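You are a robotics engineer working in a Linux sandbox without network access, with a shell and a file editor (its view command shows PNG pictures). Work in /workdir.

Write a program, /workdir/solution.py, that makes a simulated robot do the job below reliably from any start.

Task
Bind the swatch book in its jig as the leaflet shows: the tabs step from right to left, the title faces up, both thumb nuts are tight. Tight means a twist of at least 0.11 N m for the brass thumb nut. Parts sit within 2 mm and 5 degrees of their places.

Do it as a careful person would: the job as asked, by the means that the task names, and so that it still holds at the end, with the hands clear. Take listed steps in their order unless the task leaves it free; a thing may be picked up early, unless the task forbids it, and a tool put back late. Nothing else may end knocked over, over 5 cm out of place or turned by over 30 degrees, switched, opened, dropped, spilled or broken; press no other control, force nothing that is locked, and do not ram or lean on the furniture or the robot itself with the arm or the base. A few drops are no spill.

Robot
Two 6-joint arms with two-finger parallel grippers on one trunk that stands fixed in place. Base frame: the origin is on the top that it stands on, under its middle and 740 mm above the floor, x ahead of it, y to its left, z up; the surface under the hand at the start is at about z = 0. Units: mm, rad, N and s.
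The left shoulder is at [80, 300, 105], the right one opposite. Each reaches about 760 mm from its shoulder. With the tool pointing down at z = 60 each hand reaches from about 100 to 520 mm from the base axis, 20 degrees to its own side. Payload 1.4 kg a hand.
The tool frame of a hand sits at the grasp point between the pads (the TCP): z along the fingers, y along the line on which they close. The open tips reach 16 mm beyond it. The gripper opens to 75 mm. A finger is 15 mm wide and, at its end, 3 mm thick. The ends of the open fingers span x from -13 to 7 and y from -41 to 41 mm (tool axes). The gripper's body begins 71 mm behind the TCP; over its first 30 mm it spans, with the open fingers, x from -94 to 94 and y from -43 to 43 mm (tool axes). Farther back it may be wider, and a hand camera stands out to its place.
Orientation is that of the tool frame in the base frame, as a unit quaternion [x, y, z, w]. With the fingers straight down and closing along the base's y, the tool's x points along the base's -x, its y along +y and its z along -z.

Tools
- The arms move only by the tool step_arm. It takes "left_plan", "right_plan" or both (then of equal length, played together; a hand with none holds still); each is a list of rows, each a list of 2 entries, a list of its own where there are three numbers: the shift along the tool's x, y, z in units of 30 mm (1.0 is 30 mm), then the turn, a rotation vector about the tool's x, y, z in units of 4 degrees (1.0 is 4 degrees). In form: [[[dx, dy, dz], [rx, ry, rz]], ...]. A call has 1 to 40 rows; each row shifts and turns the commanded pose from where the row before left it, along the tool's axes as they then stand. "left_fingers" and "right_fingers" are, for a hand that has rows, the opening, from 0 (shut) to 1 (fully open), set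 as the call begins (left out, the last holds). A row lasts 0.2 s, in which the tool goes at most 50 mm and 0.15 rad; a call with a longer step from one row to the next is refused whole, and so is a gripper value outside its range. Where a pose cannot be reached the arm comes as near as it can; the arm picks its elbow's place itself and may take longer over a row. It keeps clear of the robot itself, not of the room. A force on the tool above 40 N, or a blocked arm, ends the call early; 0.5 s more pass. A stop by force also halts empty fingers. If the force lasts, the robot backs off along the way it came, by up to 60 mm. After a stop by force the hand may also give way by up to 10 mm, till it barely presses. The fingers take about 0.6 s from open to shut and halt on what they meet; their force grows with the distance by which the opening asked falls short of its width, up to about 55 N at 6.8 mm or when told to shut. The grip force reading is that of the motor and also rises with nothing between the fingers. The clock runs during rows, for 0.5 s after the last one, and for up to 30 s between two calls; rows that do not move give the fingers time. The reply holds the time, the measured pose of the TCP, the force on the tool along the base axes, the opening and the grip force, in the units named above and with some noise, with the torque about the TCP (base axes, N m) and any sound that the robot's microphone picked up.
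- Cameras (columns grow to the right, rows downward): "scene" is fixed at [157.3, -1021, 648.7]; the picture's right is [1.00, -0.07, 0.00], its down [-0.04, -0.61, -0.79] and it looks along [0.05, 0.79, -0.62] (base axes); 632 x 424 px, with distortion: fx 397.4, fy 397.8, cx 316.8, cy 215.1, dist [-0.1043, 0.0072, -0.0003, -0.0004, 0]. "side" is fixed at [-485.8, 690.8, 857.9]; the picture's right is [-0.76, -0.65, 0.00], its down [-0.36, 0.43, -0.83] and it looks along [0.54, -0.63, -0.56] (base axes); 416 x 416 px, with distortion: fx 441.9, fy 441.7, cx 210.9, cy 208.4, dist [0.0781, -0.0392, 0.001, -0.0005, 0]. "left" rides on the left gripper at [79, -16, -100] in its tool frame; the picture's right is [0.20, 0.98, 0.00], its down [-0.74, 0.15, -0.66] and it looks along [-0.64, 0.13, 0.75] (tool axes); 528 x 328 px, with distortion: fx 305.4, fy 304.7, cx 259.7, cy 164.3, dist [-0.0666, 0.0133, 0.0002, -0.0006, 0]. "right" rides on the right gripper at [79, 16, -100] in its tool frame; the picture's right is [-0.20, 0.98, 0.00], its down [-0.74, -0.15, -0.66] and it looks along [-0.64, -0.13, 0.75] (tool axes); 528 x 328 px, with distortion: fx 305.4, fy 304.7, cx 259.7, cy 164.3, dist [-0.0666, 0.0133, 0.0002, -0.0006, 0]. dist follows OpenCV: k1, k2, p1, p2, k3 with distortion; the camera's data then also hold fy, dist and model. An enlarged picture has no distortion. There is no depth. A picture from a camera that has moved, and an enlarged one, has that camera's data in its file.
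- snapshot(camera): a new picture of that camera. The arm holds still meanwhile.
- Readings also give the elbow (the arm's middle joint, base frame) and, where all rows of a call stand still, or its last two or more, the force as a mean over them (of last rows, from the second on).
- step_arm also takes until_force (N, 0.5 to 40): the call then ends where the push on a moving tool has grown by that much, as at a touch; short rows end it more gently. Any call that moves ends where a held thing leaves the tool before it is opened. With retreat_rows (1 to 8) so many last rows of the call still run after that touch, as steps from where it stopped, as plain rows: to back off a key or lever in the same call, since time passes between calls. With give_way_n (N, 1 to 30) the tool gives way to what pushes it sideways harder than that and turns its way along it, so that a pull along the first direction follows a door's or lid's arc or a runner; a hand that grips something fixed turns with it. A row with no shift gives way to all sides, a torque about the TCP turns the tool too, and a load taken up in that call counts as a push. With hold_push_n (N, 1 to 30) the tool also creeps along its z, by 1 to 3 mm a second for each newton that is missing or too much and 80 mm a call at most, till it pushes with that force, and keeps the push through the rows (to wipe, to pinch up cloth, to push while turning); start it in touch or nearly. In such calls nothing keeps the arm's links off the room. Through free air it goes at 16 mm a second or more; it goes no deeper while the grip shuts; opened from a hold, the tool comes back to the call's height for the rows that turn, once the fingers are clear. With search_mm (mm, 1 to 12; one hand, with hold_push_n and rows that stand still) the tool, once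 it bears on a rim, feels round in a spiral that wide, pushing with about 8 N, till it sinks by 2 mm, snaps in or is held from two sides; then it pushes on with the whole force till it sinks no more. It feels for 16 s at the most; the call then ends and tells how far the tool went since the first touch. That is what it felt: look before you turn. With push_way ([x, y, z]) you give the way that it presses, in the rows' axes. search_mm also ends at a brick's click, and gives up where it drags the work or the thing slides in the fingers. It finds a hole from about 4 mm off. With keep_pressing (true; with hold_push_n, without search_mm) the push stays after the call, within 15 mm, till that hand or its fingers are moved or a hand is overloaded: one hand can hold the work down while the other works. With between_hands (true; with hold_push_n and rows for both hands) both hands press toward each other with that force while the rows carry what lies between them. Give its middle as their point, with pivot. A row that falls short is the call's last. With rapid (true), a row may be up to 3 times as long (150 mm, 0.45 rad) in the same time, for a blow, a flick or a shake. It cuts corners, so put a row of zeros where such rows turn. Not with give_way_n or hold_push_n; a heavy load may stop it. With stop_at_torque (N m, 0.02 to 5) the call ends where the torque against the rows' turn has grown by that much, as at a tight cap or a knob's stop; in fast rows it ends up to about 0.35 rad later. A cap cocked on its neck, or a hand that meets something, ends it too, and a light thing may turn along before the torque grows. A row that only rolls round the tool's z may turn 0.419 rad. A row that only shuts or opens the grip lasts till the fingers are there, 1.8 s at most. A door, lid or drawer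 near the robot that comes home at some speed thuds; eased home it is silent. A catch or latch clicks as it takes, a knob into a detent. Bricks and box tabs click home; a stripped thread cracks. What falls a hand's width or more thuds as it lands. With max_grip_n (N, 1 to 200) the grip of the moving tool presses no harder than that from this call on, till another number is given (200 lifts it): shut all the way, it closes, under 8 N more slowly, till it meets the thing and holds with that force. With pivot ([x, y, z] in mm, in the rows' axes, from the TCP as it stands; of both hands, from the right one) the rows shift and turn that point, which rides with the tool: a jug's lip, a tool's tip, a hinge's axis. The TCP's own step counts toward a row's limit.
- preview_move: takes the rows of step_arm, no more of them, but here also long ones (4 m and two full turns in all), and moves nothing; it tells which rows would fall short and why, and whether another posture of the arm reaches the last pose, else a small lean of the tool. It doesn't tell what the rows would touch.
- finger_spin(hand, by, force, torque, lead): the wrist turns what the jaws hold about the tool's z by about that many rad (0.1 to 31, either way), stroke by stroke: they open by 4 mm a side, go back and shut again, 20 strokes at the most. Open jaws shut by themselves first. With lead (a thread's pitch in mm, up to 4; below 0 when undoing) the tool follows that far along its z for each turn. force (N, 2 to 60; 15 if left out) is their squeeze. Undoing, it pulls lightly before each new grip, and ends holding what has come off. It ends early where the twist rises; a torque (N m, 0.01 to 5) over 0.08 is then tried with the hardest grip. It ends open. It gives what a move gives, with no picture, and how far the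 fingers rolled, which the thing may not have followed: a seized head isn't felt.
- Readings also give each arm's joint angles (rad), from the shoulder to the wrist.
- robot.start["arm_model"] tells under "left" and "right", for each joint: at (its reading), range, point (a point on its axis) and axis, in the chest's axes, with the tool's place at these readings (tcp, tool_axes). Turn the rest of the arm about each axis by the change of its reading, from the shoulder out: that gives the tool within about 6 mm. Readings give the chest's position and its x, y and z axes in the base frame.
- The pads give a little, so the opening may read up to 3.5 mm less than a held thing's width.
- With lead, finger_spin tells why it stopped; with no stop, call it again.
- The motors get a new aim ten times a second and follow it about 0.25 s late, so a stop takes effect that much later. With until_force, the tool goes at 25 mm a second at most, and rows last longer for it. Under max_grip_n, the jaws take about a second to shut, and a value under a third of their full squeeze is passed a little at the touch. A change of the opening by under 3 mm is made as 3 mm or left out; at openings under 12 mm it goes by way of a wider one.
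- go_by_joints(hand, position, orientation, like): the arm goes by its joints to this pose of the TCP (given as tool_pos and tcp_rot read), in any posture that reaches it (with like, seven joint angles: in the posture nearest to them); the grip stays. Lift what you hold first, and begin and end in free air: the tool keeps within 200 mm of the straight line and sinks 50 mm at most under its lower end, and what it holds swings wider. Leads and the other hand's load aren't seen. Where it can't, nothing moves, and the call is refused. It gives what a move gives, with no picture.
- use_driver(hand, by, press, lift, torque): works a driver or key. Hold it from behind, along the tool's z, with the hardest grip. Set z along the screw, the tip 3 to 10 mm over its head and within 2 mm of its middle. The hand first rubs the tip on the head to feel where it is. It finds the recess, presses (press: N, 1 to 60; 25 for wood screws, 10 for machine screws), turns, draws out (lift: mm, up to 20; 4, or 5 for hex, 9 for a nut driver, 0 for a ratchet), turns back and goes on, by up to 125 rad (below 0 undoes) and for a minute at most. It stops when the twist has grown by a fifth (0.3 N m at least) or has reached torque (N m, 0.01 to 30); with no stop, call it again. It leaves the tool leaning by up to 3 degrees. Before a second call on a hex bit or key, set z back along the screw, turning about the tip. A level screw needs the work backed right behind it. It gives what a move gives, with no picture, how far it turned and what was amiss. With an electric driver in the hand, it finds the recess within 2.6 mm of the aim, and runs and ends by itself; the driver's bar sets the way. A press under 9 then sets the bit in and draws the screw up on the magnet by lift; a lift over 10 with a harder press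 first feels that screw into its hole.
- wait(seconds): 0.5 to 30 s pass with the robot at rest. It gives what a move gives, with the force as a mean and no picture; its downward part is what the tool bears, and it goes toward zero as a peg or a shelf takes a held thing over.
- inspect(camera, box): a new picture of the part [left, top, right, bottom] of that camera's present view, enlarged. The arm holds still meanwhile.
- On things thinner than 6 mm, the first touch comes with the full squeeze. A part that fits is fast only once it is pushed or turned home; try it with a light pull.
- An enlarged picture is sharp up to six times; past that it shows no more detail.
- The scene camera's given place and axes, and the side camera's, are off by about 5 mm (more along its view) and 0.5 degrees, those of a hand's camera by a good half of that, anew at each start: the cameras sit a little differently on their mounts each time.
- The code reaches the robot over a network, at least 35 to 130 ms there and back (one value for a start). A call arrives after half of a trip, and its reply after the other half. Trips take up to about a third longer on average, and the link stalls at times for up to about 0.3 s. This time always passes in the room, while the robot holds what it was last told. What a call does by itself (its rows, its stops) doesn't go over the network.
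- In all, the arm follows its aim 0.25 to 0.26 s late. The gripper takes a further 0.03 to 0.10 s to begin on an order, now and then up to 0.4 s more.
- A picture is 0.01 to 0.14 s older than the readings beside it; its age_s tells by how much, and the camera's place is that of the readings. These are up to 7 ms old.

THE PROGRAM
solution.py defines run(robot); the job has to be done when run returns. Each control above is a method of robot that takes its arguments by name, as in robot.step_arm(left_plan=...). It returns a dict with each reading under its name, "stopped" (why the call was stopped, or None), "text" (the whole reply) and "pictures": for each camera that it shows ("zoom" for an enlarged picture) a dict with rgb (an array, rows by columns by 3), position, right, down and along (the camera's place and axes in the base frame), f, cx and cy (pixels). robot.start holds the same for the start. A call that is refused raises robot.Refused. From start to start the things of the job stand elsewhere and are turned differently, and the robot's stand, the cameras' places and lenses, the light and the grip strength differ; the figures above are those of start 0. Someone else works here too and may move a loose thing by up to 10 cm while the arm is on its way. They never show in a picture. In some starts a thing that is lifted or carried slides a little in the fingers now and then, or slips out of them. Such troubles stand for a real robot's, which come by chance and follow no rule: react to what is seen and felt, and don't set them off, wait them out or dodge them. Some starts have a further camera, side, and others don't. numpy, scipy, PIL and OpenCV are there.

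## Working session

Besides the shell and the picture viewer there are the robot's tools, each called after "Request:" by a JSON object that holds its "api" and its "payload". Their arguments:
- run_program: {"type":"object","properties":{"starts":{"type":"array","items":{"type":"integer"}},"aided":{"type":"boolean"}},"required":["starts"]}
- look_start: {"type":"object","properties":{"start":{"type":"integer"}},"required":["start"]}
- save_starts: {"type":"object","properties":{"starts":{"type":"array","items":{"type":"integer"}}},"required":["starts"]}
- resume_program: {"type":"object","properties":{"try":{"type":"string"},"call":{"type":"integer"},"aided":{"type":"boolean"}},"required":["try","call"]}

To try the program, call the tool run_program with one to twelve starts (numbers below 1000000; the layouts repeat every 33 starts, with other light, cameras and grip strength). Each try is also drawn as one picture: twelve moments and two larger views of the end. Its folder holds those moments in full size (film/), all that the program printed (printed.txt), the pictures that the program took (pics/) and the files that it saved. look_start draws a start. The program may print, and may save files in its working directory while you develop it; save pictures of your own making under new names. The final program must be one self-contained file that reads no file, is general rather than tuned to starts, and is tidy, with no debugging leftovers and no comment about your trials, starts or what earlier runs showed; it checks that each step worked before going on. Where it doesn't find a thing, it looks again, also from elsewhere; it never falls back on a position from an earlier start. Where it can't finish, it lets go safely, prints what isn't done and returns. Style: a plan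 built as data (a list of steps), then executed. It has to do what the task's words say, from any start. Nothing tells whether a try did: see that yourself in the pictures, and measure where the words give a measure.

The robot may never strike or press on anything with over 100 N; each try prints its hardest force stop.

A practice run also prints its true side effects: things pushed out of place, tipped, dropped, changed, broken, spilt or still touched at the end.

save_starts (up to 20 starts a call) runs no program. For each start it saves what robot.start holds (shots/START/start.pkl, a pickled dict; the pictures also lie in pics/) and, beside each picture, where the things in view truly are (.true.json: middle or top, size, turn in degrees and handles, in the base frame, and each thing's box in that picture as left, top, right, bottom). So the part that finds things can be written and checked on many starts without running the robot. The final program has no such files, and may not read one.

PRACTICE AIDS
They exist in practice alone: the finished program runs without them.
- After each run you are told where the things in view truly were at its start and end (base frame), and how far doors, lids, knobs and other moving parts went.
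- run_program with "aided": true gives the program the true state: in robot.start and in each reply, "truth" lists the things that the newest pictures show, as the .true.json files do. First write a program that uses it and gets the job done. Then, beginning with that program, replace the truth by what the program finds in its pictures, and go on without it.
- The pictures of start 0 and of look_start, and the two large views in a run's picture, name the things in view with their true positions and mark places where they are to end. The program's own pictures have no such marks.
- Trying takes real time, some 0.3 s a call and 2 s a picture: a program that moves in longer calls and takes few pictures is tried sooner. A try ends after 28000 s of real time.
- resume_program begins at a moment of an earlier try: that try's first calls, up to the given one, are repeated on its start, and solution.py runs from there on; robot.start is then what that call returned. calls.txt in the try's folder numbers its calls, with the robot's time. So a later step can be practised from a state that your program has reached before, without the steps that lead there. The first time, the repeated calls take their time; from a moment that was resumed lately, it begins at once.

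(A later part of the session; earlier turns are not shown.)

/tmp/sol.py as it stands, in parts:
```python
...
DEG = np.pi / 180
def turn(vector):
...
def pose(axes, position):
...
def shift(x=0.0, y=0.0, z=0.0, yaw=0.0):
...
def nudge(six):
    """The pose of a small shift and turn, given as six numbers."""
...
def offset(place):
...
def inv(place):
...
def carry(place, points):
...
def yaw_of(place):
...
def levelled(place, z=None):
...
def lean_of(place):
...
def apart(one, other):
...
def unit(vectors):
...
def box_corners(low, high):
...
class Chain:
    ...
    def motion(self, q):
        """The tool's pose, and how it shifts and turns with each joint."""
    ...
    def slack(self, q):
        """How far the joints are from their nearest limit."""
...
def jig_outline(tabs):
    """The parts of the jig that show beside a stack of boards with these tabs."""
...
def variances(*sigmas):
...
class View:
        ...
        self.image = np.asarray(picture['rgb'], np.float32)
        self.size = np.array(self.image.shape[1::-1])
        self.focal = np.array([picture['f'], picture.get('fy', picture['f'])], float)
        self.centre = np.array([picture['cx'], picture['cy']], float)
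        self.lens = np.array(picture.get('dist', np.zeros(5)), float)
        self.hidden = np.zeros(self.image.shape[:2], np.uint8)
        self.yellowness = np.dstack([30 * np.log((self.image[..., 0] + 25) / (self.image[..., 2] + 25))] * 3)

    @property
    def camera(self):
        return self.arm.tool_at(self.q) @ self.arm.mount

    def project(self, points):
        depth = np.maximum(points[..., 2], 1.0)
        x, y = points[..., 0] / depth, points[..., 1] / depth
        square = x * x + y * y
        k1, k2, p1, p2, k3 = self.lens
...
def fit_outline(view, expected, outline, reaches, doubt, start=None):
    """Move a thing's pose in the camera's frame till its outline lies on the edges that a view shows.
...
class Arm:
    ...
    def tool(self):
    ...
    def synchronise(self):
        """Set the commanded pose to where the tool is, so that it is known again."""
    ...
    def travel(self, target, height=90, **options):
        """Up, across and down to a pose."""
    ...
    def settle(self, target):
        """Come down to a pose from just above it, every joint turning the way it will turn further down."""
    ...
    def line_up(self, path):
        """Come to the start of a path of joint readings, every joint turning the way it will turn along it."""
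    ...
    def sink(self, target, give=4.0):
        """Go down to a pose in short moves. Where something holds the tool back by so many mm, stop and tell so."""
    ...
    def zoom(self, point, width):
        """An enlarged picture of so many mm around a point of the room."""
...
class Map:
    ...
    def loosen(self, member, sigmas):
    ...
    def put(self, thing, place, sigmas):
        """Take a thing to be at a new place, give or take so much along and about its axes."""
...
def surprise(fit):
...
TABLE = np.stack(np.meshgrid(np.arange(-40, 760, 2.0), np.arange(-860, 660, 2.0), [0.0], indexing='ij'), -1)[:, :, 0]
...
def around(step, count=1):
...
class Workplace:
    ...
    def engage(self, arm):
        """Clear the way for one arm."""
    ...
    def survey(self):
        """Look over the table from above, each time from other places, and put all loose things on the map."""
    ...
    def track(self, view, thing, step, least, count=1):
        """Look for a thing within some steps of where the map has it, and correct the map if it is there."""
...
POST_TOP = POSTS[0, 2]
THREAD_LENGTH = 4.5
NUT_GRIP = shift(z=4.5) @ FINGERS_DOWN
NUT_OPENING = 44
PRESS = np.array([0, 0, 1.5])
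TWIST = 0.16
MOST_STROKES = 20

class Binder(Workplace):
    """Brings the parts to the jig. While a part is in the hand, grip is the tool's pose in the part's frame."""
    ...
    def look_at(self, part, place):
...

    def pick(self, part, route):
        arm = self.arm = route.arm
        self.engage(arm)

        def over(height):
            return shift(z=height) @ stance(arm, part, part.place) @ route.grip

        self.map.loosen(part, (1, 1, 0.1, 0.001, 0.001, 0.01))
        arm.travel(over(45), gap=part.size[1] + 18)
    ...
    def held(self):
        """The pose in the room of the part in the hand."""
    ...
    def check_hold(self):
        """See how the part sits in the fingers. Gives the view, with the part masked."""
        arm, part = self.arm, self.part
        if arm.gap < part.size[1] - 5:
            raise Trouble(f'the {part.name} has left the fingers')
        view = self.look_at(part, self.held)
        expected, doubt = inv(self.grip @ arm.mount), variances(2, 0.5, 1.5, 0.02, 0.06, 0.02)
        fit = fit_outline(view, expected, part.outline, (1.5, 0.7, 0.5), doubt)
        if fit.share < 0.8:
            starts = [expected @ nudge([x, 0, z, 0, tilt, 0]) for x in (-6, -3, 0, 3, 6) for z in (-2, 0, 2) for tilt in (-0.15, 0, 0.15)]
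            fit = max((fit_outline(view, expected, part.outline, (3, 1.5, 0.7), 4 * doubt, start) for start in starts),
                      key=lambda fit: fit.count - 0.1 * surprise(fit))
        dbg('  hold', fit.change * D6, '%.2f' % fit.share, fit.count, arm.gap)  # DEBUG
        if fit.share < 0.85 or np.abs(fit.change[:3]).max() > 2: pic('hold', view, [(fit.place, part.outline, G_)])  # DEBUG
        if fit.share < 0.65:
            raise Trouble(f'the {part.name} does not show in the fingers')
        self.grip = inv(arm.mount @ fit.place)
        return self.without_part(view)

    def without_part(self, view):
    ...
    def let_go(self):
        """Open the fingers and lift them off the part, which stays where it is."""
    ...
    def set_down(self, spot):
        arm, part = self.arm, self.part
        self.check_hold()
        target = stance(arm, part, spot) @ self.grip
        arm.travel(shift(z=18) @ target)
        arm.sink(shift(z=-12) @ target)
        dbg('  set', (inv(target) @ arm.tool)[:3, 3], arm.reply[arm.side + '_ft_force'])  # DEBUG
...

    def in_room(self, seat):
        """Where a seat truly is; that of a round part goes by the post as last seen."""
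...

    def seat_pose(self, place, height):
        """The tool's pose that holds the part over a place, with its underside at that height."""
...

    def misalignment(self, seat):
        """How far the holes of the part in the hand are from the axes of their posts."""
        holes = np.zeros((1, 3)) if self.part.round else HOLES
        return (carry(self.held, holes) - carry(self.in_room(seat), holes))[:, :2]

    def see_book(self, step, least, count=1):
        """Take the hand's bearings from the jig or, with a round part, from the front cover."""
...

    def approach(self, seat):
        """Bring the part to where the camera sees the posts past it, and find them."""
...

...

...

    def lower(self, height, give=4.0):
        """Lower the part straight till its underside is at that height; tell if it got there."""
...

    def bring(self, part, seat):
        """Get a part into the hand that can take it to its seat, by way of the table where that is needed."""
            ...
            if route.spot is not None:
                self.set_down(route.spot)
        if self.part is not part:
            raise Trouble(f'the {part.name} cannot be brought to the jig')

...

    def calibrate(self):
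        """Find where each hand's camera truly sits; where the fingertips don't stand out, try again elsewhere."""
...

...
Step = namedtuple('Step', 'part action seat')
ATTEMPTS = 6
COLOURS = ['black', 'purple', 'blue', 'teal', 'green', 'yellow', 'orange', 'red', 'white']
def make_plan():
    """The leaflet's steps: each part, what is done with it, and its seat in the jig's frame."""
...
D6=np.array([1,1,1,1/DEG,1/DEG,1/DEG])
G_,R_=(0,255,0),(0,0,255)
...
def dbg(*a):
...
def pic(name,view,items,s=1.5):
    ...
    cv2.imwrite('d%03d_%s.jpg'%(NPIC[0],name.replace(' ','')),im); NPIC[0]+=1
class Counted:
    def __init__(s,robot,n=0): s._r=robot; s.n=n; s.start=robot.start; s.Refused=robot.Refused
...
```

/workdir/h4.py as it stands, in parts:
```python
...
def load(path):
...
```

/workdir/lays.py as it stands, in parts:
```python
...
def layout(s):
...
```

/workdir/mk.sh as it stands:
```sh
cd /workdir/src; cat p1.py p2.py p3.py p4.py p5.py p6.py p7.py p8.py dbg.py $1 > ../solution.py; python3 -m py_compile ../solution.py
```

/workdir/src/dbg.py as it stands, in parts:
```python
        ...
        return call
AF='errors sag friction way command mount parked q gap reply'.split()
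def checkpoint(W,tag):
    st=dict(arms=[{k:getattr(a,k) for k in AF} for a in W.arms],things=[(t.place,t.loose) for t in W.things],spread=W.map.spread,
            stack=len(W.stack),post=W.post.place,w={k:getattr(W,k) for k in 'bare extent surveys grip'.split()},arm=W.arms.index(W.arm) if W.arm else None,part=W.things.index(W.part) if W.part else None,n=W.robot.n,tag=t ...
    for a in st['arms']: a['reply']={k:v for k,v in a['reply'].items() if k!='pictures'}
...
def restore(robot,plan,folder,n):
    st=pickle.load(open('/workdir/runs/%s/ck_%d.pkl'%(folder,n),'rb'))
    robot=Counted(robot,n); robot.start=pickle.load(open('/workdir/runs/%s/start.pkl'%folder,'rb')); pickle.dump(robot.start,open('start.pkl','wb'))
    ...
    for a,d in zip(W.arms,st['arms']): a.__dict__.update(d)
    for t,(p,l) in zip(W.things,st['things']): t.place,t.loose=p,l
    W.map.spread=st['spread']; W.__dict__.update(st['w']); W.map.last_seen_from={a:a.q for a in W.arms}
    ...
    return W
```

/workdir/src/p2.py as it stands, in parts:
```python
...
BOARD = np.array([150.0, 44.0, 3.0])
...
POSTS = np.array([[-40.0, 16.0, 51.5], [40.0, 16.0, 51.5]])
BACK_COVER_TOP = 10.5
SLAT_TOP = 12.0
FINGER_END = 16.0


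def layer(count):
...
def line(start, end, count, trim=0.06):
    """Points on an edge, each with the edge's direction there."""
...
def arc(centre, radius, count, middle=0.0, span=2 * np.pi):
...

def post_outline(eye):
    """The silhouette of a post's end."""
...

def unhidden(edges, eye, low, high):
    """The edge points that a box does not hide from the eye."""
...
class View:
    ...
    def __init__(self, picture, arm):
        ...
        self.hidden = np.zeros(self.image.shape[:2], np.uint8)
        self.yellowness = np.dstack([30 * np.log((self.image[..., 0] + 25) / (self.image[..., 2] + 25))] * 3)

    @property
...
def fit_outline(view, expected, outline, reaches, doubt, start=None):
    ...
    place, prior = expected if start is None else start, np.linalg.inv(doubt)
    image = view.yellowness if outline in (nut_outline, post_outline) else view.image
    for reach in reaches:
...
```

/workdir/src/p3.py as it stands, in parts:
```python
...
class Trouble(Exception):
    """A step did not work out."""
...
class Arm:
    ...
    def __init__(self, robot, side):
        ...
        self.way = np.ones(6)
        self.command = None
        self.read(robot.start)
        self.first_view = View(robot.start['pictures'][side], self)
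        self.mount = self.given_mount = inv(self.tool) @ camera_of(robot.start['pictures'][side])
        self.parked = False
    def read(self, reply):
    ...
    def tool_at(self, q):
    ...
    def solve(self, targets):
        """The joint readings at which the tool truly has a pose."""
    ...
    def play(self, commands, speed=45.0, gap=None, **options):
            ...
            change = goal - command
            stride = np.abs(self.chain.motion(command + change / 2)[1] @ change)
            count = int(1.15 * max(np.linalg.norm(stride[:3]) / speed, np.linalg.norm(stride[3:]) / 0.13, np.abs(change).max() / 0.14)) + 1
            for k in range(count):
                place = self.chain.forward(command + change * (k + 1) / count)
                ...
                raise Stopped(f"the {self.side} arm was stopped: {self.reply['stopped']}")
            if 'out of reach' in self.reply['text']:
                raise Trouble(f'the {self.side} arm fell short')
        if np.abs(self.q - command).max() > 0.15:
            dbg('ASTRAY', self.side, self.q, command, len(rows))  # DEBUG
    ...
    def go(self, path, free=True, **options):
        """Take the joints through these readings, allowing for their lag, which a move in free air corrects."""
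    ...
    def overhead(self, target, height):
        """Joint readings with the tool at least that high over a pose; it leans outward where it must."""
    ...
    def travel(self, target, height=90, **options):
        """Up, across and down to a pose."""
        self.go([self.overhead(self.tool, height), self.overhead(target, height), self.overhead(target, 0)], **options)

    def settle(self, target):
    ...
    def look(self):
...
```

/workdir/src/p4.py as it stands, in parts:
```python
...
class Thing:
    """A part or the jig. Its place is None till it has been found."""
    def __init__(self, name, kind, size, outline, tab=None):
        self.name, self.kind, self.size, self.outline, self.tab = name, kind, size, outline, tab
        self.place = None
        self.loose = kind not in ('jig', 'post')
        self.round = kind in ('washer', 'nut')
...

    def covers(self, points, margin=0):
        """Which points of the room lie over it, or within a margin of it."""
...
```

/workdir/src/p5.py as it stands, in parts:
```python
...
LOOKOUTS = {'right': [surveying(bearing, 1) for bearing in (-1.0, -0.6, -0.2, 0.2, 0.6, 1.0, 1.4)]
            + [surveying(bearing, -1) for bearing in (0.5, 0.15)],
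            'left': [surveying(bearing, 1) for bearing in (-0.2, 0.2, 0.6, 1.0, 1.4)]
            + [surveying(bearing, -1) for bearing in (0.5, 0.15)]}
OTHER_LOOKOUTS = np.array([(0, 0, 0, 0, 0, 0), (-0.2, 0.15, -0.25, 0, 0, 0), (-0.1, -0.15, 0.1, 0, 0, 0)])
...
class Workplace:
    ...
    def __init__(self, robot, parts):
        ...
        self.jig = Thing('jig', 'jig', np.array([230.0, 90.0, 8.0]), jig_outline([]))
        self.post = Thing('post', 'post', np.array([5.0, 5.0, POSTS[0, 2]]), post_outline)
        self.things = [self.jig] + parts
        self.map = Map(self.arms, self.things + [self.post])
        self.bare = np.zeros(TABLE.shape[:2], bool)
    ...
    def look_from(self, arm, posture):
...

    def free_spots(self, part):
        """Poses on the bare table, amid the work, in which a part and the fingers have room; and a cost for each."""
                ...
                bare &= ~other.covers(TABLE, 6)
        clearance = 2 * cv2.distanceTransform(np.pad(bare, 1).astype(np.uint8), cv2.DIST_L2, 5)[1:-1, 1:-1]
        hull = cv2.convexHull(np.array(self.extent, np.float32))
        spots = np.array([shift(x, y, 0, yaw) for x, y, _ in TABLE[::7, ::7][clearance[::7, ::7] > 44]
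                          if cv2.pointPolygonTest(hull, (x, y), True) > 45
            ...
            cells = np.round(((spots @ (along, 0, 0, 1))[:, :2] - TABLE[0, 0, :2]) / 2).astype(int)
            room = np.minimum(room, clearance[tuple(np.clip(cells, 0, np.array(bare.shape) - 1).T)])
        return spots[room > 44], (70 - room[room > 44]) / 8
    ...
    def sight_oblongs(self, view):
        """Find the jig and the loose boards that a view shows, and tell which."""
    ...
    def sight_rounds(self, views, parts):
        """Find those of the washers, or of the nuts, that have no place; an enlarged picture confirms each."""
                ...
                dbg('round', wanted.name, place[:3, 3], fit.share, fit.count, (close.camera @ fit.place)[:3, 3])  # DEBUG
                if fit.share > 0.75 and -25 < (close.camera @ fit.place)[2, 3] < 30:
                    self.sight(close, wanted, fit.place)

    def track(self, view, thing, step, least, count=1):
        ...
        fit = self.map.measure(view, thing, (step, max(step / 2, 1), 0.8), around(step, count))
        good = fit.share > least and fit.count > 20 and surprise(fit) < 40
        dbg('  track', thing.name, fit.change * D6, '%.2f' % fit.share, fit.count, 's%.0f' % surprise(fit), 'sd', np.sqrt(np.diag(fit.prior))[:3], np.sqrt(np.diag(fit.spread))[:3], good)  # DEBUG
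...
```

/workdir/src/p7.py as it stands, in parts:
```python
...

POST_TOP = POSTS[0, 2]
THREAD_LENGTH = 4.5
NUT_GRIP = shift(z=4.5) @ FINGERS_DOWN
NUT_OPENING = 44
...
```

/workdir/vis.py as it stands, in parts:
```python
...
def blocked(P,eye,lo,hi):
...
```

```bash
cd /workdir && rm -rf src_bak2 && cp -r src src_bak2 && cat > src/p6.py <<'E'
# ---------------------------------------------------------------- choosing arm, grip and way

Hold = namedtuple('Hold', 'arm grip cost')
Route = namedtuple('Route', 'arm grip spot')
Sweep = namedtuple('Sweep', 'grip first last')
FINGERS_DOWN = pose(np.diag([1.0, -1.0, -1.0]), (0, 0, FINGER_END))
HAND_CORNERS = np.array([(x, side * y, z) for x, y, z in ((3, 40, 10), (-8, 60, -55), (-72, 50, -50), (-65, 45, 16)) for side in (-1, 1)])
MAST = ((25, 0, 0), (-130, 0, 300), 54)
RELAY_COST = 10.0
TWISTS = np.linspace(-1.85, 1.85, 21)


def fingers(x=0.0, yaw=0.0, tilt=0.0, roll=0.0):
    """The tool's pose in a part's frame with the fingertips level with its underside."""
    lift = 6.5 * abs(np.sin(tilt)) - BOARD[1] / 2 * abs(np.sin(roll))
    return shift(x, 0, lift, yaw) @ pose(turn([roll, 0, 0]) @ turn([0, tilt, 0]), (0, 0, 0)) @ FINGERS_DOWN


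def grips_of(part):
    """The ways to hold a part, each with a cost."""
    if part.round:
        sites = [(0, yaw, 0, 2 * abs(yaw)) for yaw in (0, -0.75, 0.75)]
    else:
        sites = [(x, yaw, roll, abs(x * np.cos(yaw) - 14) / 30 + (x / 45) ** 2 + 30 * abs(roll))
                 for x in (-60, -42, -25, -13, 13, 25, 42, 60) if part.tab is None or abs(x - part.tab) > 22
                 for yaw in (0, np.pi) for roll in ((0, -0.2, 0.2) if abs(x) == 60 else (0,))]
    return [(fingers(x, yaw, tilt, roll), cost + 6 * abs(tilt) + 12 * tilt ** 2)
            for x, yaw, roll, cost in sites for tilt in np.array([-16, -8, 0, 8, 16, 24, 33, 43]) * DEG]


def is_plain(grip):
    """Whether a grip is steady and central enough to bring a part on the posts with."""
    return abs(carry(grip, (0, 0, FINGER_END))[0]) < 34 and abs(grip[2, 1]) < 0.12 and abs(grip[2, 0]) < 0.48


def stance(arm, part, places):
    """A part's poses as an arm is to take them: a round part counts as facing the arm's foot."""
    if not part.round:
        return places
    places = np.array(places)
    x = unit(np.concatenate([arm.chain.foot - places[..., :2, 3], 0 * places[..., :1, 3]], -1))
    places[..., :3, :3] = np.stack([x, np.cross((0, 0, 1), x), x * 0 + (0, 0, 1)], -1)
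    return places


def clearance(arm, tools):
    """About how far the hand is from the mast, and from its arm's own base and foot plate."""
    x, y = arm.chain.foot
    corners = np.vstack([HAND_CORNERS, arm.given_mount[:3, 3] * (1.17, 1.3, 0.92)])
    points = corners @ np.swapaxes(tools[..., :3, :3], -1, -2) + tools[..., None, :3, 3]
    least = np.inf
    for start, end, radius in (MAST, ((x, y, 0), (x, y, 112), 73), ((x, y - 73, -30), (x, y + 73, -30), 62)):
        way = np.subtract(end, start)
        along = np.clip((points - start) @ way / (way @ way), 0, 1)
        least = np.minimum(least, np.linalg.norm(points - start - along[..., None] * way, axis=-1).min(-1) - radius)
    return least


def effort(arm, tools):
    """How awkward poses of the tool, and those a little higher, are for an arm; infinite if it cannot take them."""
    room, clear = np.inf, clearance(arm, tools)
    for rise in (0, 25):
        q = arm.solve(shift(z=rise) @ tools)
        room = np.minimum(room, np.minimum(arm.chain.slack(q), np.nan_to_num(q[..., 2] - 0.42)))
    cost = 0.25 / np.maximum(room, 0.06) + 12 * np.exp(-clear / 14)
    for place in arm.blocked:
        cost = cost + 12 * np.exp(-np.square((tools - place) / (0.5, 0.5, 0.3, 50)).sum((-1, -2)))
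    return np.where((room > 0.06) & (clear > 0), cost, np.inf)


def can_twist(arm, nut, place, grip, twists):
    """By which of these angles the fingers can be turned about a nut, the way that tightens it."""
    tools = np.array([stance(arm, nut, place) @ shift(yaw=-twist) @ grip for twist in twists])
    return effort(arm, tools) < 8


def plan_sweep(arm, nut, place):
    """The grip on a nut that allows the longest strokes, and the angles at which they begin and end."""
    sweeps = []
    for tilt in np.array([0, -8, 8, -16, 16]) * DEG:
        grip = shift(z=4.5) @ fingers(tilt=tilt)
        ends = np.flatnonzero(np.diff(np.r_[0, can_twist(arm, nut, place, grip, TWISTS), 0])).reshape(-1, 2)
        sweeps += [Sweep(grip, TWISTS[first], TWISTS[last - 1]) for first, last in ends if last - first > 4]
    if not sweeps:
        raise Trouble(f'there is no room to turn the {nut.name}')
    return max(sweeps, key=lambda sweep: sweep.last - sweep.first - 3 * abs(sweep.grip[2, 0]))


def delivery_cost(hold, part, goal):
    """What it costs to take a part down the posts to its goal, and to give a nut its first turn there."""
    if not is_plain(hold.grip):
        return np.inf
    places = np.array([goal, levelled(goal, POST_TOP), levelled(goal @ shift(y=0 if part.round else CLOSE_ASIDES[0]), POST_TOP)])
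    cost = hold.cost + effort(hold.arm, stance(hold.arm, part, places) @ hold.grip).max()
    if part.kind == 'nut':
        cost += 20 * (1 - np.cumprod(can_twist(hold.arm, part, places[1], hold.grip, TWISTS[10:])).mean())
    return cost


def plan_route(arms, part, goal, spots, spot_costs, present=None):
    """The arm and grip to pick a part with, and the spot to set it down at if that grip cannot take it to the goal.

    present: the hold in which the part already is.
    """
    def costs(hold, places):
        return hold.cost + effort(hold.arm, stance(hold.arm, part, places) @ hold.grip)

    def handiest(holds, values):
        order = [k for k in np.argsort(values) if np.isfinite(values[k])]
        kinds = [(holds[k].arm, holds[k].grip[0, 0] > 0) for k in order]
        return [k for rank, k in enumerate(order) if kinds[:rank].count(kinds[rank]) < 4]

    holds = [Hold(arm, grip, cost) for arm in arms for grip, cost in grips_of(part)]
    level = np.array([abs(hold.grip[2, 1]) < 0.01 for hold in holds])
    if present:
        holds, level, first = holds + [present], np.r_[level, False], np.r_[np.full(len(holds), np.inf), 0]
    else:
        first = np.where(level | (part.place[2, 3] > 9), [costs(hold, part.place) for hold in holds], np.inf)
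    direct = np.array([delivery_cost(hold, part, goal) for hold in holds])
    chosen = sorted({k for values in (first, direct, first + direct, [hold.cost for hold in holds]) for k in handiest(holds, values)})
    holds, level, first, direct = [holds[k] for k in chosen], level[chosen], first[chosen], direct[chosen]
    at_spots, remaining = np.array([costs(hold, spots) for hold in holds]), direct
    for _ in range(2):
        onward = (at_spots + remaining[:, None])[level].min(0)
        by_spots = at_spots - [[hold.cost] for hold in holds] + spot_costs + RELAY_COST + onward
        remaining = np.minimum(direct, by_spots.min(1, initial=np.inf))
    best = (first + remaining).argmin()
    if np.isinf(first[best] + remaining[best]):
        raise Trouble(f'no arm can bring the {part.name} to the jig')
    return Route(*holds[best][:2], None if direct[best] <= remaining[best] else spots[by_spots[best].argmin()])


E
python3 - <<'E'
import re
def sub(f,a,b,n=1):
    s=open(f).read(); assert s.count(a)>=1,(f,a); assert n!=1 or s.count(a)==1,(f,a,s.count(a)); open(f,'w').write(s.replace(a,b))
open('/workdir/ed.py','w').write('''def sub(f,a,b,n=1):
    f='/workdir/src/'+f
    s=open(f).read(); assert s.count(a)==n,(f,a,s.count(a)); open(f,'w').write(s.replace(a,b))
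def between(f,a,b,new):
    f='/workdir/src/'+f
    s=open(f).read(); assert s.count(a)==1,(f,a,s.count(a)); i=s.index(a); j=s.index(b,i+1) if b else len(s); open(f,'w').write(s[:i]+new+s[j:])
''')
E
cat > /tmp/e.py <<'E'
import sys; sys.path.insert(0,'/workdir')
from ed import *
sub('p2.py','BACK_COVER_TOP = 10.5\n','POST_TOP = POSTS[0, 2]\nBACK_COVER_TOP = 10.5\n')
sub('p2.py','FINGER_END = 16.0\n','FINGER_END = 16.0\nWIDE_ASIDES, CLOSE_ASIDES = (70, -78), (-24, 44)\n')
between('p2.py','def post_outline','def unhidden','''def posts_outline(eye):
    """The silhouettes of the posts' ends."""
    edges = []
    for foot in POSTS * (1, 1, 0):
        away = foot - eye
        flank = 2.5 * unit(np.cross((0, 0, 1), away))
        edges += [arc(foot + (0, 0, 49.6), 2.5, 16, np.arctan2(away[1], away[0]), 3)]
        edges += [line(foot + side + (0, 0, 45), foot + side + (0, 0, 49.4), 8) for side in (flank, -flank)]
    return np.vstack(edges)


''')
sub('p2.py','''        self.yellowness = np.dstack([30 * np.log((self.image[..., 0] + 25) / (self.image[..., 2] + 25))] * 3)
''','''        self.hues = 40 * np.log((self.image + 25) / (np.roll(self.image, 1, 2) + 25))
''')
sub('p2.py','view.yellowness if outline in (nut_outline, post_outline)','view.hues if outline in (nut_outline, posts_outline)')
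# arm
sub('p3.py','''        self.command = None
        self.read(robot.start)
''','''        self.command = None
        self.blocked = []
        self.read(robot.start)
''')
sub('p3.py','''            stride = np.abs(self.chain.motion(command + change / 2)[1] @ change)
            count = int(1.15 * max(np.linalg.norm(stride[:3]) / speed, np.linalg.norm(stride[3:]) / 0.13, np.abs(change).max() / 0.14)) + 1
''','''            strides = np.array([self.chain.motion(command + change * k / 6)[1] @ change for k in range(7)]).reshape(7, 2, 3)
            count = int(1.05 * max((np.linalg.norm(strides, axis=2) / (speed, 0.13)).max(), np.abs(change).max() / 0.13)) + 1
''')
sub('p3.py','''            if 'out of reach' in self.reply['text']:
''','''            if 'out of reach' in self.reply['text']:
                self.blocked.append(self.tool_at(command))
''')
sub('p3.py','''        """Up, across and down to a pose."""
        self.go([self.overhead(self.tool, height), self.overhead(target, height), self.overhead(target, 0)], **options)
''','''        """Up, across in an arc that keeps away from the arm's base, and down to a pose."""
        start, end = self.overhead(self.tool, height), self.overhead(target, height)
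        middle = self.tool_at((start + end) / 2)
        outward = middle[:2, 3] - self.chain.foot
        bulge = max(0, 230 - np.linalg.norm(outward)) * min(1, np.abs(end - start).max())
        self.go([start, self.overhead(shift(*bulge * unit(outward)) @ middle, height), end, self.overhead(target, 0)], **options)
''')
sub('p4.py',"kind not in ('jig', 'post')","kind not in ('jig', 'posts')")
sub('p4.py','''        self.place = None
        self.loose''','''        self.place = self.missed_at = None
        self.loose''')
sub('p4.py','''    def covers(self''','''    def lose(self, place):
        self.place, self.missed_at, self.loose = None, place, True

    def covers(self''')
sub('p5.py',"self.post = Thing('post', 'post', np.array([5.0, 5.0, POSTS[0, 2]]), post_outline)","self.posts = Thing('posts', 'posts', np.array([85.0, 5.0, POST_TOP]), posts_outline)")
sub('p5.py',"[self.post]","[self.posts]")
sub('p5.py',"fit.count > 20 and","fit.count > 15 and")
sub('p5.py','''    def free_spots(self, part):''','''    def search(self, part):
        """Look for a part from above, first where it went missing."""
        def distance(lookout):
            arm, posture = lookout
            return apart(arm.tool_at(posture) @ arm.mount, part.missed_at)

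        lookouts = [(arm, posture + change) for arm in self.arms for posture in LOOKOUTS[arm.side] for change in OTHER_LOOKOUTS]
        for arm, posture in sorted(lookouts, key=distance)[:4]:
            self.look_from(arm, posture)
            if self.sight_part(arm.look(), part):
                return

    def sight_part(self, view, part):
        if part.round:
            self.sight_rounds([view], [other for other in self.parts if other.kind == part.kind])
        else:
            self.sight_oblongs(view)
        return part.place is not None

    def free_spots(self, part):''')
sub('p5.py','''        clearance = 2 * cv2''','''        space = 2 * cv2''')
sub('p5.py','''TABLE[::7, ::7][clearance[::7, ::7] > 44]''','''TABLE[::8, ::8][space[::8, ::8] > 44]''')
sub('p5.py','''clearance[tuple(''','''space[tuple(''')
sub('p5.py','''                if fit.share > 0.75 and -25 < (close.camera @ fit.place)[2, 3] < 30:
''','''                centre = (close.camera @ fit.place)[:3, 3]
                on_book = self.jig.place is not None and self.jig.covers(centre)
                if fit.share > 0.75 and -25 < centre[2] < (75 if on_book else 30):
''')
sub('dbg.py',"AF='errors","AF='blocked errors")
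sub('dbg.py',"(t.place,t.loose)","(t.place,t.loose,t.missed_at)")
sub('dbg.py',"for t,(p,l) in zip(W.things,st['things']): t.place,t.loose=p,l","for t,p in zip(W.things,st['things']): t.place,t.loose,t.missed_at=(*p,None)[:3]")
sub('dbg.py',"W.post.place","W.posts.place",2)
E
python3 /tmp/e.py
```

```text
(no output)
```

```bash
cd /workdir && cat > /tmp/e.py <<'E'
import sys; sys.path.insert(0,'/workdir')
from ed import *
sub('p7.py','POST_TOP = POSTS[0, 2]\n','')
sub('p7.py','NUT_GRIP = shift(z=4.5) @ FINGERS_DOWN\n','')
sub('p7.py','MOST_STROKES = 20','MOST_TURNING = 75')
between('p7.py','    def pick(self','    @property','''    def find(self, part, route):
        """Go over a part with open fingers and see where exactly it lies."""
        arm = self.arm = route.arm
        self.engage(arm)
        self.map.loosen(part, (1, 1, 0.1, 0.001, 0.001, 0.01))
        arm.travel(shift(z=45) @ stance(arm, part, part.place) @ route.grip, gap=part.size[1] + 18)
        if not self.track(arm.zoom(part.place[:3, 3], 90) if part.round else arm.look(), part, 5, 0.75):
            part.lose(part.place)
            self.sight_part(arm.look(), part)
            raise Trouble(f'the {part.name} is not where it was')

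    def pick(self, part, route):
        def over(height):
            return shift(z=height) @ stance(arm, part, part.place) @ route.grip

        arm = self.arm
        for _ in range(3):
            arm.settle(over(10))
            if not self.track(self.look_at(part, part.place), part, 2, 0.7):
                raise Trouble(f'the {part.name} is not clear to see')
            if apart(arm.tool, over(10)) < 1.5:
                break
        on_table = part.place[2, 3] < 3
        depth = -3.5 if part.kind == 'nut' else 1.5 if on_table else 1.0 if part.kind == 'board' else -0.7
        arm.sink(over(-depth), give=3)
        dbg('  down', (inv(over(0)) @ arm.tool)[:3, 3], arm.reply[arm.side + '_ft_force'], part.place[:3, 3])  # DEBUG
        grip = route.grip @ shift(*(inv(over(0)) @ arm.tool)[:3, 3] * (1, 0, 1))
        arm.grip(0)
        dbg('  gap', arm.gap)  # DEBUG
        if abs(arm.gap - part.size[1] + 1.3) > 2.4:
            arm.grip(part.size[1] + 18)
            raise Trouble(f'the fingers missed the {part.name}')
        self.part, self.grip = part, grip
        arm.rise(25)

''')
sub('p7.py','''            starts = [expected @ nudge([x, 0, z, 0, tilt, 0]) for x in (-6, -3, 0, 3, 6) for z in (-2, 0, 2) for tilt in (-0.15, 0, 0.15)]
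            fit = max((fit_outline(view, expected, part.outline, (3, 1.5, 0.7), 4 * doubt, start) for start in starts),
''','''            rolls = {0.0, round(self.grip[2, 1] * np.sign(self.grip[1, 1]), 1)}
            starts = [expected @ nudge([x, 0, z, roll, tilt, 0])
                      for x in (-6, -3, 0, 3, 6) for z in (-2, 0, 2) for roll in rolls for tilt in (-0.15, 0, 0.15)]
            fit = max((fit_outline(view, expected, part.outline, (3, 1.5, 0.7), 9 * doubt, start) for start in starts),
''')
between('p7.py','    def in_room(self','    def seat_pose','')
sub('p7.py','carry(self.in_room(seat), holes)','carry(self.posts.place @ seat, holes)')
between('p7.py','    def approach(self','    def lower(self','''    def see_post(self, post, step, count):
        return self.track(self.without_part(self.arm.zoom(carry(self.posts.place, post), 62)), self.posts, step, 0.8, count)

    def lookout(self, place, asides, height):
        """The handiest pose of the tool, aside from the part's place, in which the camera sees a post past the part."""
        if self.part.round:
            return self.seat_pose(place, POST_TOP + 28)
        facing = np.sign(self.grip[0, 0])
        aheads = facing * (POSTS[:, 0] - carry(self.grip, (0, 0, FINGER_END))[0])
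        options = [(self.seat_pose(place @ shift(along, aside), POST_TOP + height), abs(along) / 15 + 5 * rank)
                   for along in facing * (aheads - np.clip(aheads, 24, 34)) for rank, aside in enumerate(asides)]
        return min(options, key=lambda option: effort(self.arm, option[0]) + option[1])[0]

    def approach(self, seat):
        """Bring the part to the book and find the posts, first from well aside and then from close by."""
        arm = self.arm
        arm.travel(self.lookout(self.jig.place @ seat, WIDE_ASIDES, 18))
        book_seen = self.see_book(4, 0.75, 2)
        if not book_seen:
            self.map.loosen(arm, [0.008] * 6 + [3, 3, 3])
            book_seen = self.see_book(4, 0.65, 4)
        self.map.put(self.posts, self.jig.place, (2, 2, 0.3, 0.002, 0.002, 0.012))
        ahead = seat if self.part.round else inv(self.jig.place) @ arm.tool @ shift(x=30)
        near, far = sorted(POSTS, key=lambda post: abs(post[0] - ahead[0, 3]))
        if not self.part.round and self.see_post(near, 2, 1 if book_seen else 4):
            self.see_post(far, 1.5, 1)
        arm.settle(self.lookout(self.posts.place @ seat, CLOSE_ASIDES, 5))
        if not (self.see_post(near, 1.5, 1) or self.see_post(near, 2, 3) or book_seen and not self.part.round):
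            raise Trouble('the posts are not clear to see')

    def align(self, seat):
        """Hold the part just over the posts, in line with them."""
        arm = self.arm
        for count in range(12):
            arm.settle(self.seat_pose(self.posts.place @ seat, POST_TOP + 3))
            allowed = 0.6 + 0.04 * count
            dbg('  settle', self.misalignment(seat).ravel(), self.held[2, 3])  # DEBUG
            if np.linalg.norm(self.misalignment(seat), axis=1).max() < allowed + 0.2:
                self.see_book(1.5, 0.7, 0)
                dbg('  seen', self.misalignment(seat).ravel(), self.held[2, 3])  # DEBUG
                if np.linalg.norm(self.misalignment(seat), axis=1).max() < allowed:
                    return

''')
between('p7.py','    def bring(self','    def calibrate','''    def locate(self, part):
        """Make sure that the jig and a part are on the map."""
        if part.place is None and part.missed_at is not None:
            self.search(part)
        if part.place is None or self.jig.place is None:
            self.survey()
        if part.place is None or self.jig.place is None:
            raise Trouble(f'the {part.name if part.place is None else "jig"} is not to be seen')

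    def is_on_posts(self, part, seat):
        miss = inv(self.jig.place @ seat) @ part.place
        return apart(miss, np.eye(4)) < 6 and miss[2, 3] < 8 and lean_of(miss) < 6 * DEG and (part.round or abs(yaw_of(miss)) < 5 * DEG)

    def bring(self, part, seat):
        """Get a part into a hand that can take it to its seat, by way of the table where that is needed.

        The hand stays empty if the part turns out to be on the posts already.
        """
        for _ in range(5):
            self.locate(part)
            present = self.part and Hold(self.arm, self.grip, 0.0)
            route = plan_route(self.arms, part, self.jig.place @ seat, *self.free_spots(part), present)
            dbg('route', part.name, offset(part.place) * D6, route.arm.side, gripstr(route.grip), None if route.spot is None else offset(route.spot)[[0, 1, 5]] * D6[[0, 1, 5]], 't', route.arm.reply['time_s'])  # DEBUG
            if not present:
                self.find(part, route)
                if self.is_on_posts(part, seat):
                    return
                self.pick(part, route)
            if route.spot is None:
                return
            self.set_down(route.spot)
        raise Trouble(f'the {part.name} cannot be brought to the jig')

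    def set_on_posts(self, seat, depth):
        """Get the part in the hand over the posts' ends, and so many mm down on them."""
        for count, bias in enumerate((0, 0, 1, -1)):
            self.approach(seat)
            self.align(seat @ shift(x=bias))
            self.lower(POST_TOP - 7)
            self.check_hold()
            dbg('  on posts', self.misalignment(seat).ravel(), self.held[2, 3], lean_of(self.held) / DEG, self.arm.reply[self.arm.side + '_ft_force'])  # DEBUG
            if self.held[2, 3] < POST_TOP - depth + 0.2 * count and lean_of(self.held) < (3 + count) * DEG:
                return
            self.arm.rise(14, speed=6)
        raise Trouble(f'the {self.part.name} does not go on the posts')

    def check_seated(self, part, seat):
        """Make sure that a part which the fingers have left lies on its seat."""
        part.loose = False
        for step in (1.5, 3):
            self.map.put(part, self.jig.place @ seat, (1.5, 1.5, 1, 0.01, 0.01, 0.015))
            if self.track(self.look_at(part, part.place), part, step, 0.6):
                dbg('  seated', offset(inv(self.jig.place @ seat) @ part.place) * D6)  # DEBUG
                return
            self.arm.rise(20)
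            self.map.loosen(self.arm, [0.004] * 6 + [2, 2, 2])
        part.lose(part.place)
        raise Trouble(f'the {part.name} does not show on the posts')

    def thread(self, part, seat):
        """Bring a board or a washer down over the posts and leave it on the stack."""
        self.bring(part, seat)
        if self.part:
            self.set_on_posts(seat, 3)
            tips = min(0, carry(self.grip, [(6, 0, FINGER_END), (-7, 0, FINGER_END)])[:, 2].min())
            height = seat[2, 3] - tips + 2
            self.lower(height, give=8)
            dbg('  rel', self.misalignment(seat).ravel(), self.held[2, 3] - height, self.arm.reply[self.arm.side + '_ft_force'])  # DEBUG
            if self.held[2, 3] > height + 7:
                raise Trouble(f'the {part.name} sticks on the posts')
            self.let_go()
        self.check_seated(part, seat)
        if part.kind == 'board':
            self.stack.append(part)
            self.jig.outline = jig_outline([board.tab for board in self.stack])

    def orbit(self, nut, grip, start, end, step=0.11):
        """Joint readings that swing the fingers about a nut's axis.

        Each end is the nut's position and an angle, which grows as the nut is tightened.
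        """
        rows = np.linspace(start, end, int(abs(end[3] - start[3]) / step) + 3)
        return self.arm.solve(np.array([stance(self.arm, nut, shift(*row[:3])) @ shift(yaw=-row[3]) @ grip for row in rows]))

    def orbit_point(self, nut, grip):
        """The position and angle of the orbit that the fingers are on now."""
        centre = self.arm.tool @ inv(grip)
        return np.r_[centre[:3, 3], -yaw_of(inv(stance(self.arm, nut, centre)) @ centre)]

    def find_nut(self, nut):
        """The position of a nut on its post as the hand sees it now, which varies a little with the wrist's turn."""
        for step in (2.5, 5):
            view = self.arm.zoom(nut.place[:3, 3], 62)
            expected, doubt = inv(view.camera) @ nut.place, variances(3, 3, 0.5, 0.02, 0.02, 0.01)
            fit = max((fit_outline(view, expected, nut.outline, (step, 1.5, 0.8), doubt, expected @ start) for start in around(step)),
                      key=lambda fit: fit.count - 0.1 * surprise(fit))
            dbg('  nut', fit.change * D6, '%.2f' % fit.share, fit.count); pic('nut', view, [(fit.place, nut.outline, G_)])  # DEBUG
            if fit.share > 0.7:
                nut.place = levelled(view.camera @ fit.place)
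                return nut.place[:3, 3]
        raise Trouble(f'the {nut.name} does not show on its post')

    def start_thread(self, nut, seat):
        """Set a nut on its post and turn it in far enough to stay there."""
        self.bring(nut, seat)
        if self.part:
            self.set_on_posts(seat, 1.7)
            centre = np.r_[(self.posts.place @ seat)[:2, 3], self.held[2, 3]]
            twist = TWISTS[10:][np.cumprod(can_twist(self.arm, nut, shift(*centre), self.grip, TWISTS[11:])).sum()]
            self.arm.go(self.orbit(nut, self.grip, np.r_[centre, 0], np.r_[centre - PRESS, twist])[1:], free=False)
            self.let_go()
        self.check_seated(nut, shift(z=THREAD_LENGTH) @ seat)

    def stroke(self, nut, sweep, near, far, gently):
        """Grip a nut and turn it till the stroke ends or the twist rises; tell if the twist rose."""
        arm = self.arm
        arm.grip(0)
        try:
            if abs(arm.gap - nut.size[1] + 1.3) > 2.4:
                raise Trouble(f'the fingers missed the {nut.name}')
            end = np.r_[near - PRESS, min(sweep.first + 0.9, sweep.last)] if gently else np.r_[far - PRESS, sweep.last]
            arm.go(self.orbit(nut, sweep.grip, np.r_[near, sweep.first], end, 0.04 if gently else 0.11)[1:], free=False, stop_at_torque=TWIST)
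        except Stopped:
            if arm.gap < nut.size[1] - 5:
                raise
            return True
        finally:
            dbg('  stroke', gently, self.orbit_point(nut, sweep.grip) - np.r_[far, 0], None if arm.command is None else (arm.command - arm.q) * 100, arm.reply[arm.side + '_ft_force'], arm.reply[arm.side + '_wrist_torque'], arm.gap, arm.reply[arm.side + '_grasp_force'], 't', arm.reply['time_s'])  # DEBUG
            arm.grip(NUT_OPENING)
        return False

    def tighten(self, nut, seat):
        """Run a nut down stroke by stroke, till it sits on its washer and resists a second, gentle try as well."""
        arm = self.arm
        self.engage(arm)
        sweep = grip, first, last = plan_sweep(arm, nut, self.jig.place @ seat)
        dbg('sweep', gripstr(grip), first, last)  # DEBUG
        twist = np.clip(self.orbit_point(nut, grip)[3], first, last)
        arm.travel(stance(arm, nut, levelled(shift(z=25) @ nut.place)) @ shift(yaw=-twist) @ grip, gap=NUT_OPENING)
        near = far = self.find_nut(nut)
        resisted = False
        for _ in range(int(MOST_TURNING / (last - first))):
            arm.synchronise()
            arm.go(self.orbit(nut, grip, self.orbit_point(nut, grip), np.r_[near, first])[1:], free=False)
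            near = self.find_nut(nut)
            far = np.r_[far[:2], near[2]]
            for _ in range(3):
                arm.line_up(self.orbit(nut, grip, np.r_[near, first], np.r_[far, last]))
                dbg('  line', self.orbit_point(nut, grip)[:3] - near, (arm.command - arm.q) * 100, 'z', near[2], 'sag', arm.sag * 100, 'fr', arm.friction * 100)  # DEBUG
                if np.linalg.norm(self.orbit_point(nut, grip)[:3] - near) < 2:
                    break
            before, resisted = resisted, self.stroke(nut, sweep, near, far, resisted)
            if before and resisted:
                break
            if not before and not resisted:
                far = self.find_nut(nut)
        height = self.find_nut(nut)[2]
        arm.rise(30)
        dbg('  nut height', height, resisted)  # DEBUG
        if not resisted or height > seat[2, 3] + 2.2:
            raise Trouble(f'the {nut.name} does not come tight on its washer')

    def screw(self, nut, seat):
        """Screw a nut on its post and tighten it."""
        if nut.loose:
            self.start_thread(nut, seat)
        else:
            self.check_seated(nut, shift(z=nut.place[2, 3] - seat[2, 3]) @ seat)
        self.tighten(nut, seat)

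    def recover(self):
        """After trouble, lift the hand clear and take note of a part that has left it."""
        arm, part = self.arm, self.part
        if part and arm.gap < part.size[1] - 5:
            part.lose(self.held)
            self.part = None
        if arm and arm.tool[2, 3] < POST_TOP + 35:
            arm.rise(POST_TOP + 40 - arm.tool[2, 3], speed=8)

    def put_back(self):
        """Lay the part in the hand on the handiest free spot of the table."""
        spots, costs = self.free_spots(self.part)
        costs = costs + effort(self.arm, stance(self.arm, self.part, spots) @ self.grip)
        if not np.isfinite(costs).any():
            raise Trouble(f'there is no room for the {self.part.name}')
        self.set_down(spots[costs.argmin()])

''')
sub('p7.py','''        self.check_hold()
        target = stance(arm, part, spot)''','''        target = stance(arm, part, spot)''')
sub('p7.py','''                return
            self.set_down(route.spot)''','''                return
            self.check_hold()
            self.set_down(route.spot)''')
sub('p8.py','ATTEMPTS = 6','ATTEMPTS = 8')
sub('dbg.py','class Counted','''def gripstr(g):
    return 'x%.0f yaw%.0f tilt%.0f roll%.0f'%(carry(g,(0,0,16))[0],yaw_of(g)/DEG,-np.arcsin(g[2,0])/DEG,np.arcsin(g[2,1])/DEG)
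class Counted''')
E
python3 /tmp/e.py && sh mk.sh e0.py && cat > plantest.py <<'E'
import pickle,numpy as np,sys,os,time,shutil
shutil.copy('/workdir/solution.py','/tmp/sol.py')
sys.path[:0]=['/tmp','/workdir']; os.chdir('/tmp')
from sol import *
from lays import layout
class R: pass
for s in map(int,sys.argv[1:]):
    r=R(); r.start=pickle.load(open(f'/workdir/shots/{s}/start.pkl','rb')); plan=make_plan(); W=Binder(r,[p.part for p in plan]); L=layout(s)
    for p in W.parts:
        key={'washer':'silver','nut':'brass'}.get(p.kind,'brown' if p.tab is None else p.name.split()[0])
        c=[t for t in L if t['name'].startswith(key)]
        if c:
            t=c[-1 if p.name.startswith('second') else 0]; p.place=shift(*t['centre'][:2],p.support,t['yaw']*DEG)
    N={p.name.split()[0]:p.place for p in W.parts[:10]}
    rests=[N['black']@shift(-85,0),N['red']@shift(85,92)]
    y=(rests[0][1,3]+rests[1][1,3])/2; y=min((-220,-170,-120,-70,-20,30),key=lambda v:abs(v-y))
    W.jig.place={20:shift(342,-181,0,-np.pi/4),31:shift(164,-220,0,-np.pi/2)}.get(s,shift(264,y,0,-np.pi/2))
    W.bare[:]=True
    for P in rests: W.bare&=~(np.abs(carry(inv(P),TABLE)[...,:2])<(150,130)).all(-1)
    for x,y0,a,b in ((60,300,38,102),(60,-300,38,102),(0,0,45,45)): W.bare&=~(np.abs(TABLE[...,:2]-(x,y0))<(a,b)).all(-1)
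    for t in W.things:
        if t.place is not None: W.extent+=list(carry(t.place,box_corners(-t.size/2,t.size/2))[:,:2])
    out=[];t0=time.time()
    for st in plan:
        p=st.part; o=p.name[:3]+':'
        if p.place is None: continue
        for k in range(4):
            try: rt=plan_route(W.arms,p,W.jig.place@st.seat,*W.free_spots(p))
            except Trouble: o+='FAIL'; break
            g=rt.grip; to=W.jig.place@st.seat if rt.spot is None else rt.spot
            c=min(clearance(rt.arm,stance(rt.arm,p,P)@g) for P in (p.place,to)); x=carry(g,(0,0,16))[0]*np.sign(g[0,0]); tl=-np.arcsin(g[2,0])/DEG
            o+=rt.arm.side[0].upper()+('%d'%round(x) if not p.round and abs(x-13)>1 else '')+('t%d'%round(tl) if abs(tl)>1 else '')+('r' if abs(g[2,1])>.1 else '')+('c%d'%c if c<22 else '')
            p.place=to
            if rt.spot is None: break
        if p.kind=='nut' and 'FAIL' not in o:
            sw=plan_sweep(rt.arm,p,p.place)
            if sw.last-sw.first<3.6 or abs(sw.grip[2,0])>.01: o+='[%.1f %.1f t%.0f]'%(sw.first,sw.last,-np.arcsin(sw.grip[2,0])/DEG)
        out.append(o)
    print(s,round(W.jig.place[1,3]),' '.join(out),'%.0fs'%(time.time()-t0),flush=True)
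E
(python3 plantest.py $(seq 0 2 32) > /tmp/a.txt &  sleep 1; python3 plantest.py $(seq 1 2 32) > /tmp/b.txt; wait); sort -n /tmp/a.txt /tmp/b.txt
```

```text
0 -220 bla:R pur:R blu:R tea:R-13t-8 gre:R25 yel:LR ora:R-13 red:R whi:R fro:LR fir:R sec:R fir:Rt16 sec:Rt8 13s
1 -20 bla:R pur:L-25R blu:Rt8L tea:L gre:R-25 yel:LR ora:R-13R red:L whi:R-25 fro:L fir:R sec:R fir:R sec:R 15s
2 -20 bla:R-13 pur:L-13L blu:R25t8L tea:L gre:R25 yel:L-42R ora:R-13R red:L whi:R-25L fro:L fir:L sec:R fir:R sec:R 15s
3 30 bla:R-13 pur:L-25L blu:RL tea:L gre:R-25 yel:LR ora:R-13R red:L whi:RL fro:L fir:L sec:R fir:L sec:R 15s
4 -220 bla:R pur:R blu:R tea:R gre:R25 yel:LR ora:R-13t8 red:R whi:R fro:Rt-16 fir:R sec:Rt8 fir:Rt8 sec:R 8s
5 -220 bla:R pur:R blu:R tea:R-13 gre:R25 yel:LR ora:R-13 red:R whi:R fro:L25t24 fir:R sec:R fir:R sec:R 8s
6 -220 bla:R pur:R blu:R tea:Rt8 gre:R-25 yel:R-13 ora:R-13 red:R whi:R fro:R-25t-16 fir:R sec:R fir:R sec:R 7s
7 -220 bla:R pur:R blu:R tea:R-25t-8 gre:R25 yel:LR ora:R-13 red:R whi:R fro:L25t24 fir:R sec:R fir:R sec:R 9s
8 -220 bla:R pur:R blu:R tea:R gre:R25 yel:LR ora:R-13 red:R whi:R fro:L25t24 fir:R sec:R fir:R sec:R 9s
9 -70 bla:R pur:R25t16 blu:Rt8R-13 tea:Lt8 gre:R-25 yel:LR ora:R-13R red:Lt8 whi:Rt8R fro:Lt8 fir:L sec:R fir:R sec:R 13s
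10 -220 bla:R pur:R blu:R tea:R gre:R25 yel:LR ora:R-13 red:R whi:R fro:L25t24 fir:R sec:R fir:R sec:R 11s
11 -120 bla:R pur:Lt-8R blu:RR-13 tea:L25t8 gre:R25 yel:Lt-16R ora:R-13R red:R whi:R fro:Lt8 fir:Lt8 sec:R fir:Lt16[-1.9 1.9 t8] sec:R 13s
12 30 bla:R-13c15 pur:L-13L blu:RL tea:L gre:R25 yel:LL-13 ora:R-13R red:L whi:R-25t-8L fro:L fir:L sec:R fir:L sec:R 13s
13 -20 bla:R-25 pur:L-25L blu:RL tea:L gre:R-25 yel:LR ora:R-13R red:L whi:RR fro:L fir:L sec:R fir:R sec:R 10s
14 -220 bla:R pur:R blu:R tea:R gre:R-25 yel:R-13 ora:R-13 red:R whi:R fro:Rt-16 fir:R sec:R fir:R sec:R 7s
15 -170 bla:R pur:R blu:Rt-8 tea:R-13 gre:R25 yel:L-42R ora:R-13 red:R whi:R fro:L25t16 fir:R sec:R fir:R sec:R 8s
16 -220 bla:R pur:R blu:R tea:L25t24 gre:R-25 yel:LR ora:R-13 red:R whi:R fro:L25t24 fir:Rt8 sec:R fir:R sec:R 8s
17 -220 bla:R pur:R blu:R tea:R-13t-8 gre:R25 yel:LR ora:R-13 red:R whi:R fro:LR fir:R sec:R fir:R sec:R 9s
18 -220 bla:R pur:R blu:R tea:R gre:R25 yel:LR ora:R-13 red:R whi:R fro:Rt-16 fir:R sec:R fir:R sec:R 9s
19 -220 bla:R pur:R blu:R tea:R-13t-8 gre:R25 yel:LR ora:R-13 red:R whi:R fro:LR fir:R sec:R fir:R sec:R 8s
20 -181 bla:Rt-8 pur:R blu:Rt24 tea:Rt8 gre:R25 yel:Rt-8c20 ora:R60t23rR red:R whi:FAIL fro:R25t16 fir:R sec:Rt43R fir:R sec:Rt8 10s
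21 -20 bla:R-25c13 pur:LL blu:Rt8L tea:L gre:R-25 yel:LR ora:R-13R red:L whi:RL fro:L fir:L sec:R fir:R sec:Rt8 10s
22 -220 bla:R pur:R blu:R tea:L25t24 gre:R25 yel:Rt8 ora:R-13 red:R whi:R fro:L25t24 fir:Rt8 sec:R fir:R sec:R 6s
23 -220 bla:R pur:R blu:R tea:L25t24 gre:R-25c15 yel:R-13 ora:R-13 red:R whi:R fro:L25t24 fir:R sec:R fir:R sec:R 7s
24 30 bla:R pur:L-25L blu:RL tea:L gre:R25 yel:LR ora:R-13R red:L whi:RL fro:L fir:L sec:R fir:Lt8 sec:R 10s
25 -220 bla:R pur:R blu:R tea:L25t24 gre:R25 yel:Rt8 ora:R-13 red:R whi:R fro:L25t24 fir:Rt8 sec:R fir:R sec:R 9s
26 -220 bla:R pur:R blu:R tea:L25t24 gre:R25 yel:R-13t-8 ora:R-13 red:R whi:R fro:L25t24 fir:Rt8 sec:R fir:Rt8 sec:R 7s
27 30 bla:R-13 pur:L-13L blu:Rt8L tea:L gre:R25 yel:LL-13 ora:R-13R red:L-13 whi:R-13R fro:L fir:L sec:R fir:Lt24 sec:Rt24 13s
28 -20 bla:R-13 pur:L-25R blu:RR-13 tea:L gre:R25 yel:LR ora:R-13R red:L-13 whi:R-25R fro:L fir:L sec:R fir:Lt8 sec:Rt8 13s
29 -120 bla:R pur:Rt24 blu:RR-13 tea:Lt8 gre:R25 yel:LR ora:R-13t8R red:Lt8 whi:R-13t-16 fro:Lt8 fir:Lt8 sec:R fir:Rt16 sec:R 14s
30 -220 bla:R pur:R blu:R tea:L25t24 gre:R-25 yel:R-13t-16 ora:R-13 red:R whi:R fro:L25t24 fir:Rt8 sec:R fir:R sec:R 11s
31 -220 bla:R-13t-8c19 pur:R-13t-8c20 blu:R-13t-8c21 tea:Lt24 gre:R-25t-8c4 yel:Rc17 ora:Rc17 red:Lt24 whi:R-13t-8 fro:Lt24 fir:R sec:R fir:Rt-8 sec:Rt-16[-1.3 1.3 t-16] 7s
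32 -220 bla:R pur:R blu:R tea:R-13t-8 gre:R25 yel:LR ora:R-13 red:R whi:R fro:L25t24 fir:R sec:R fir:R sec:R 8s
```

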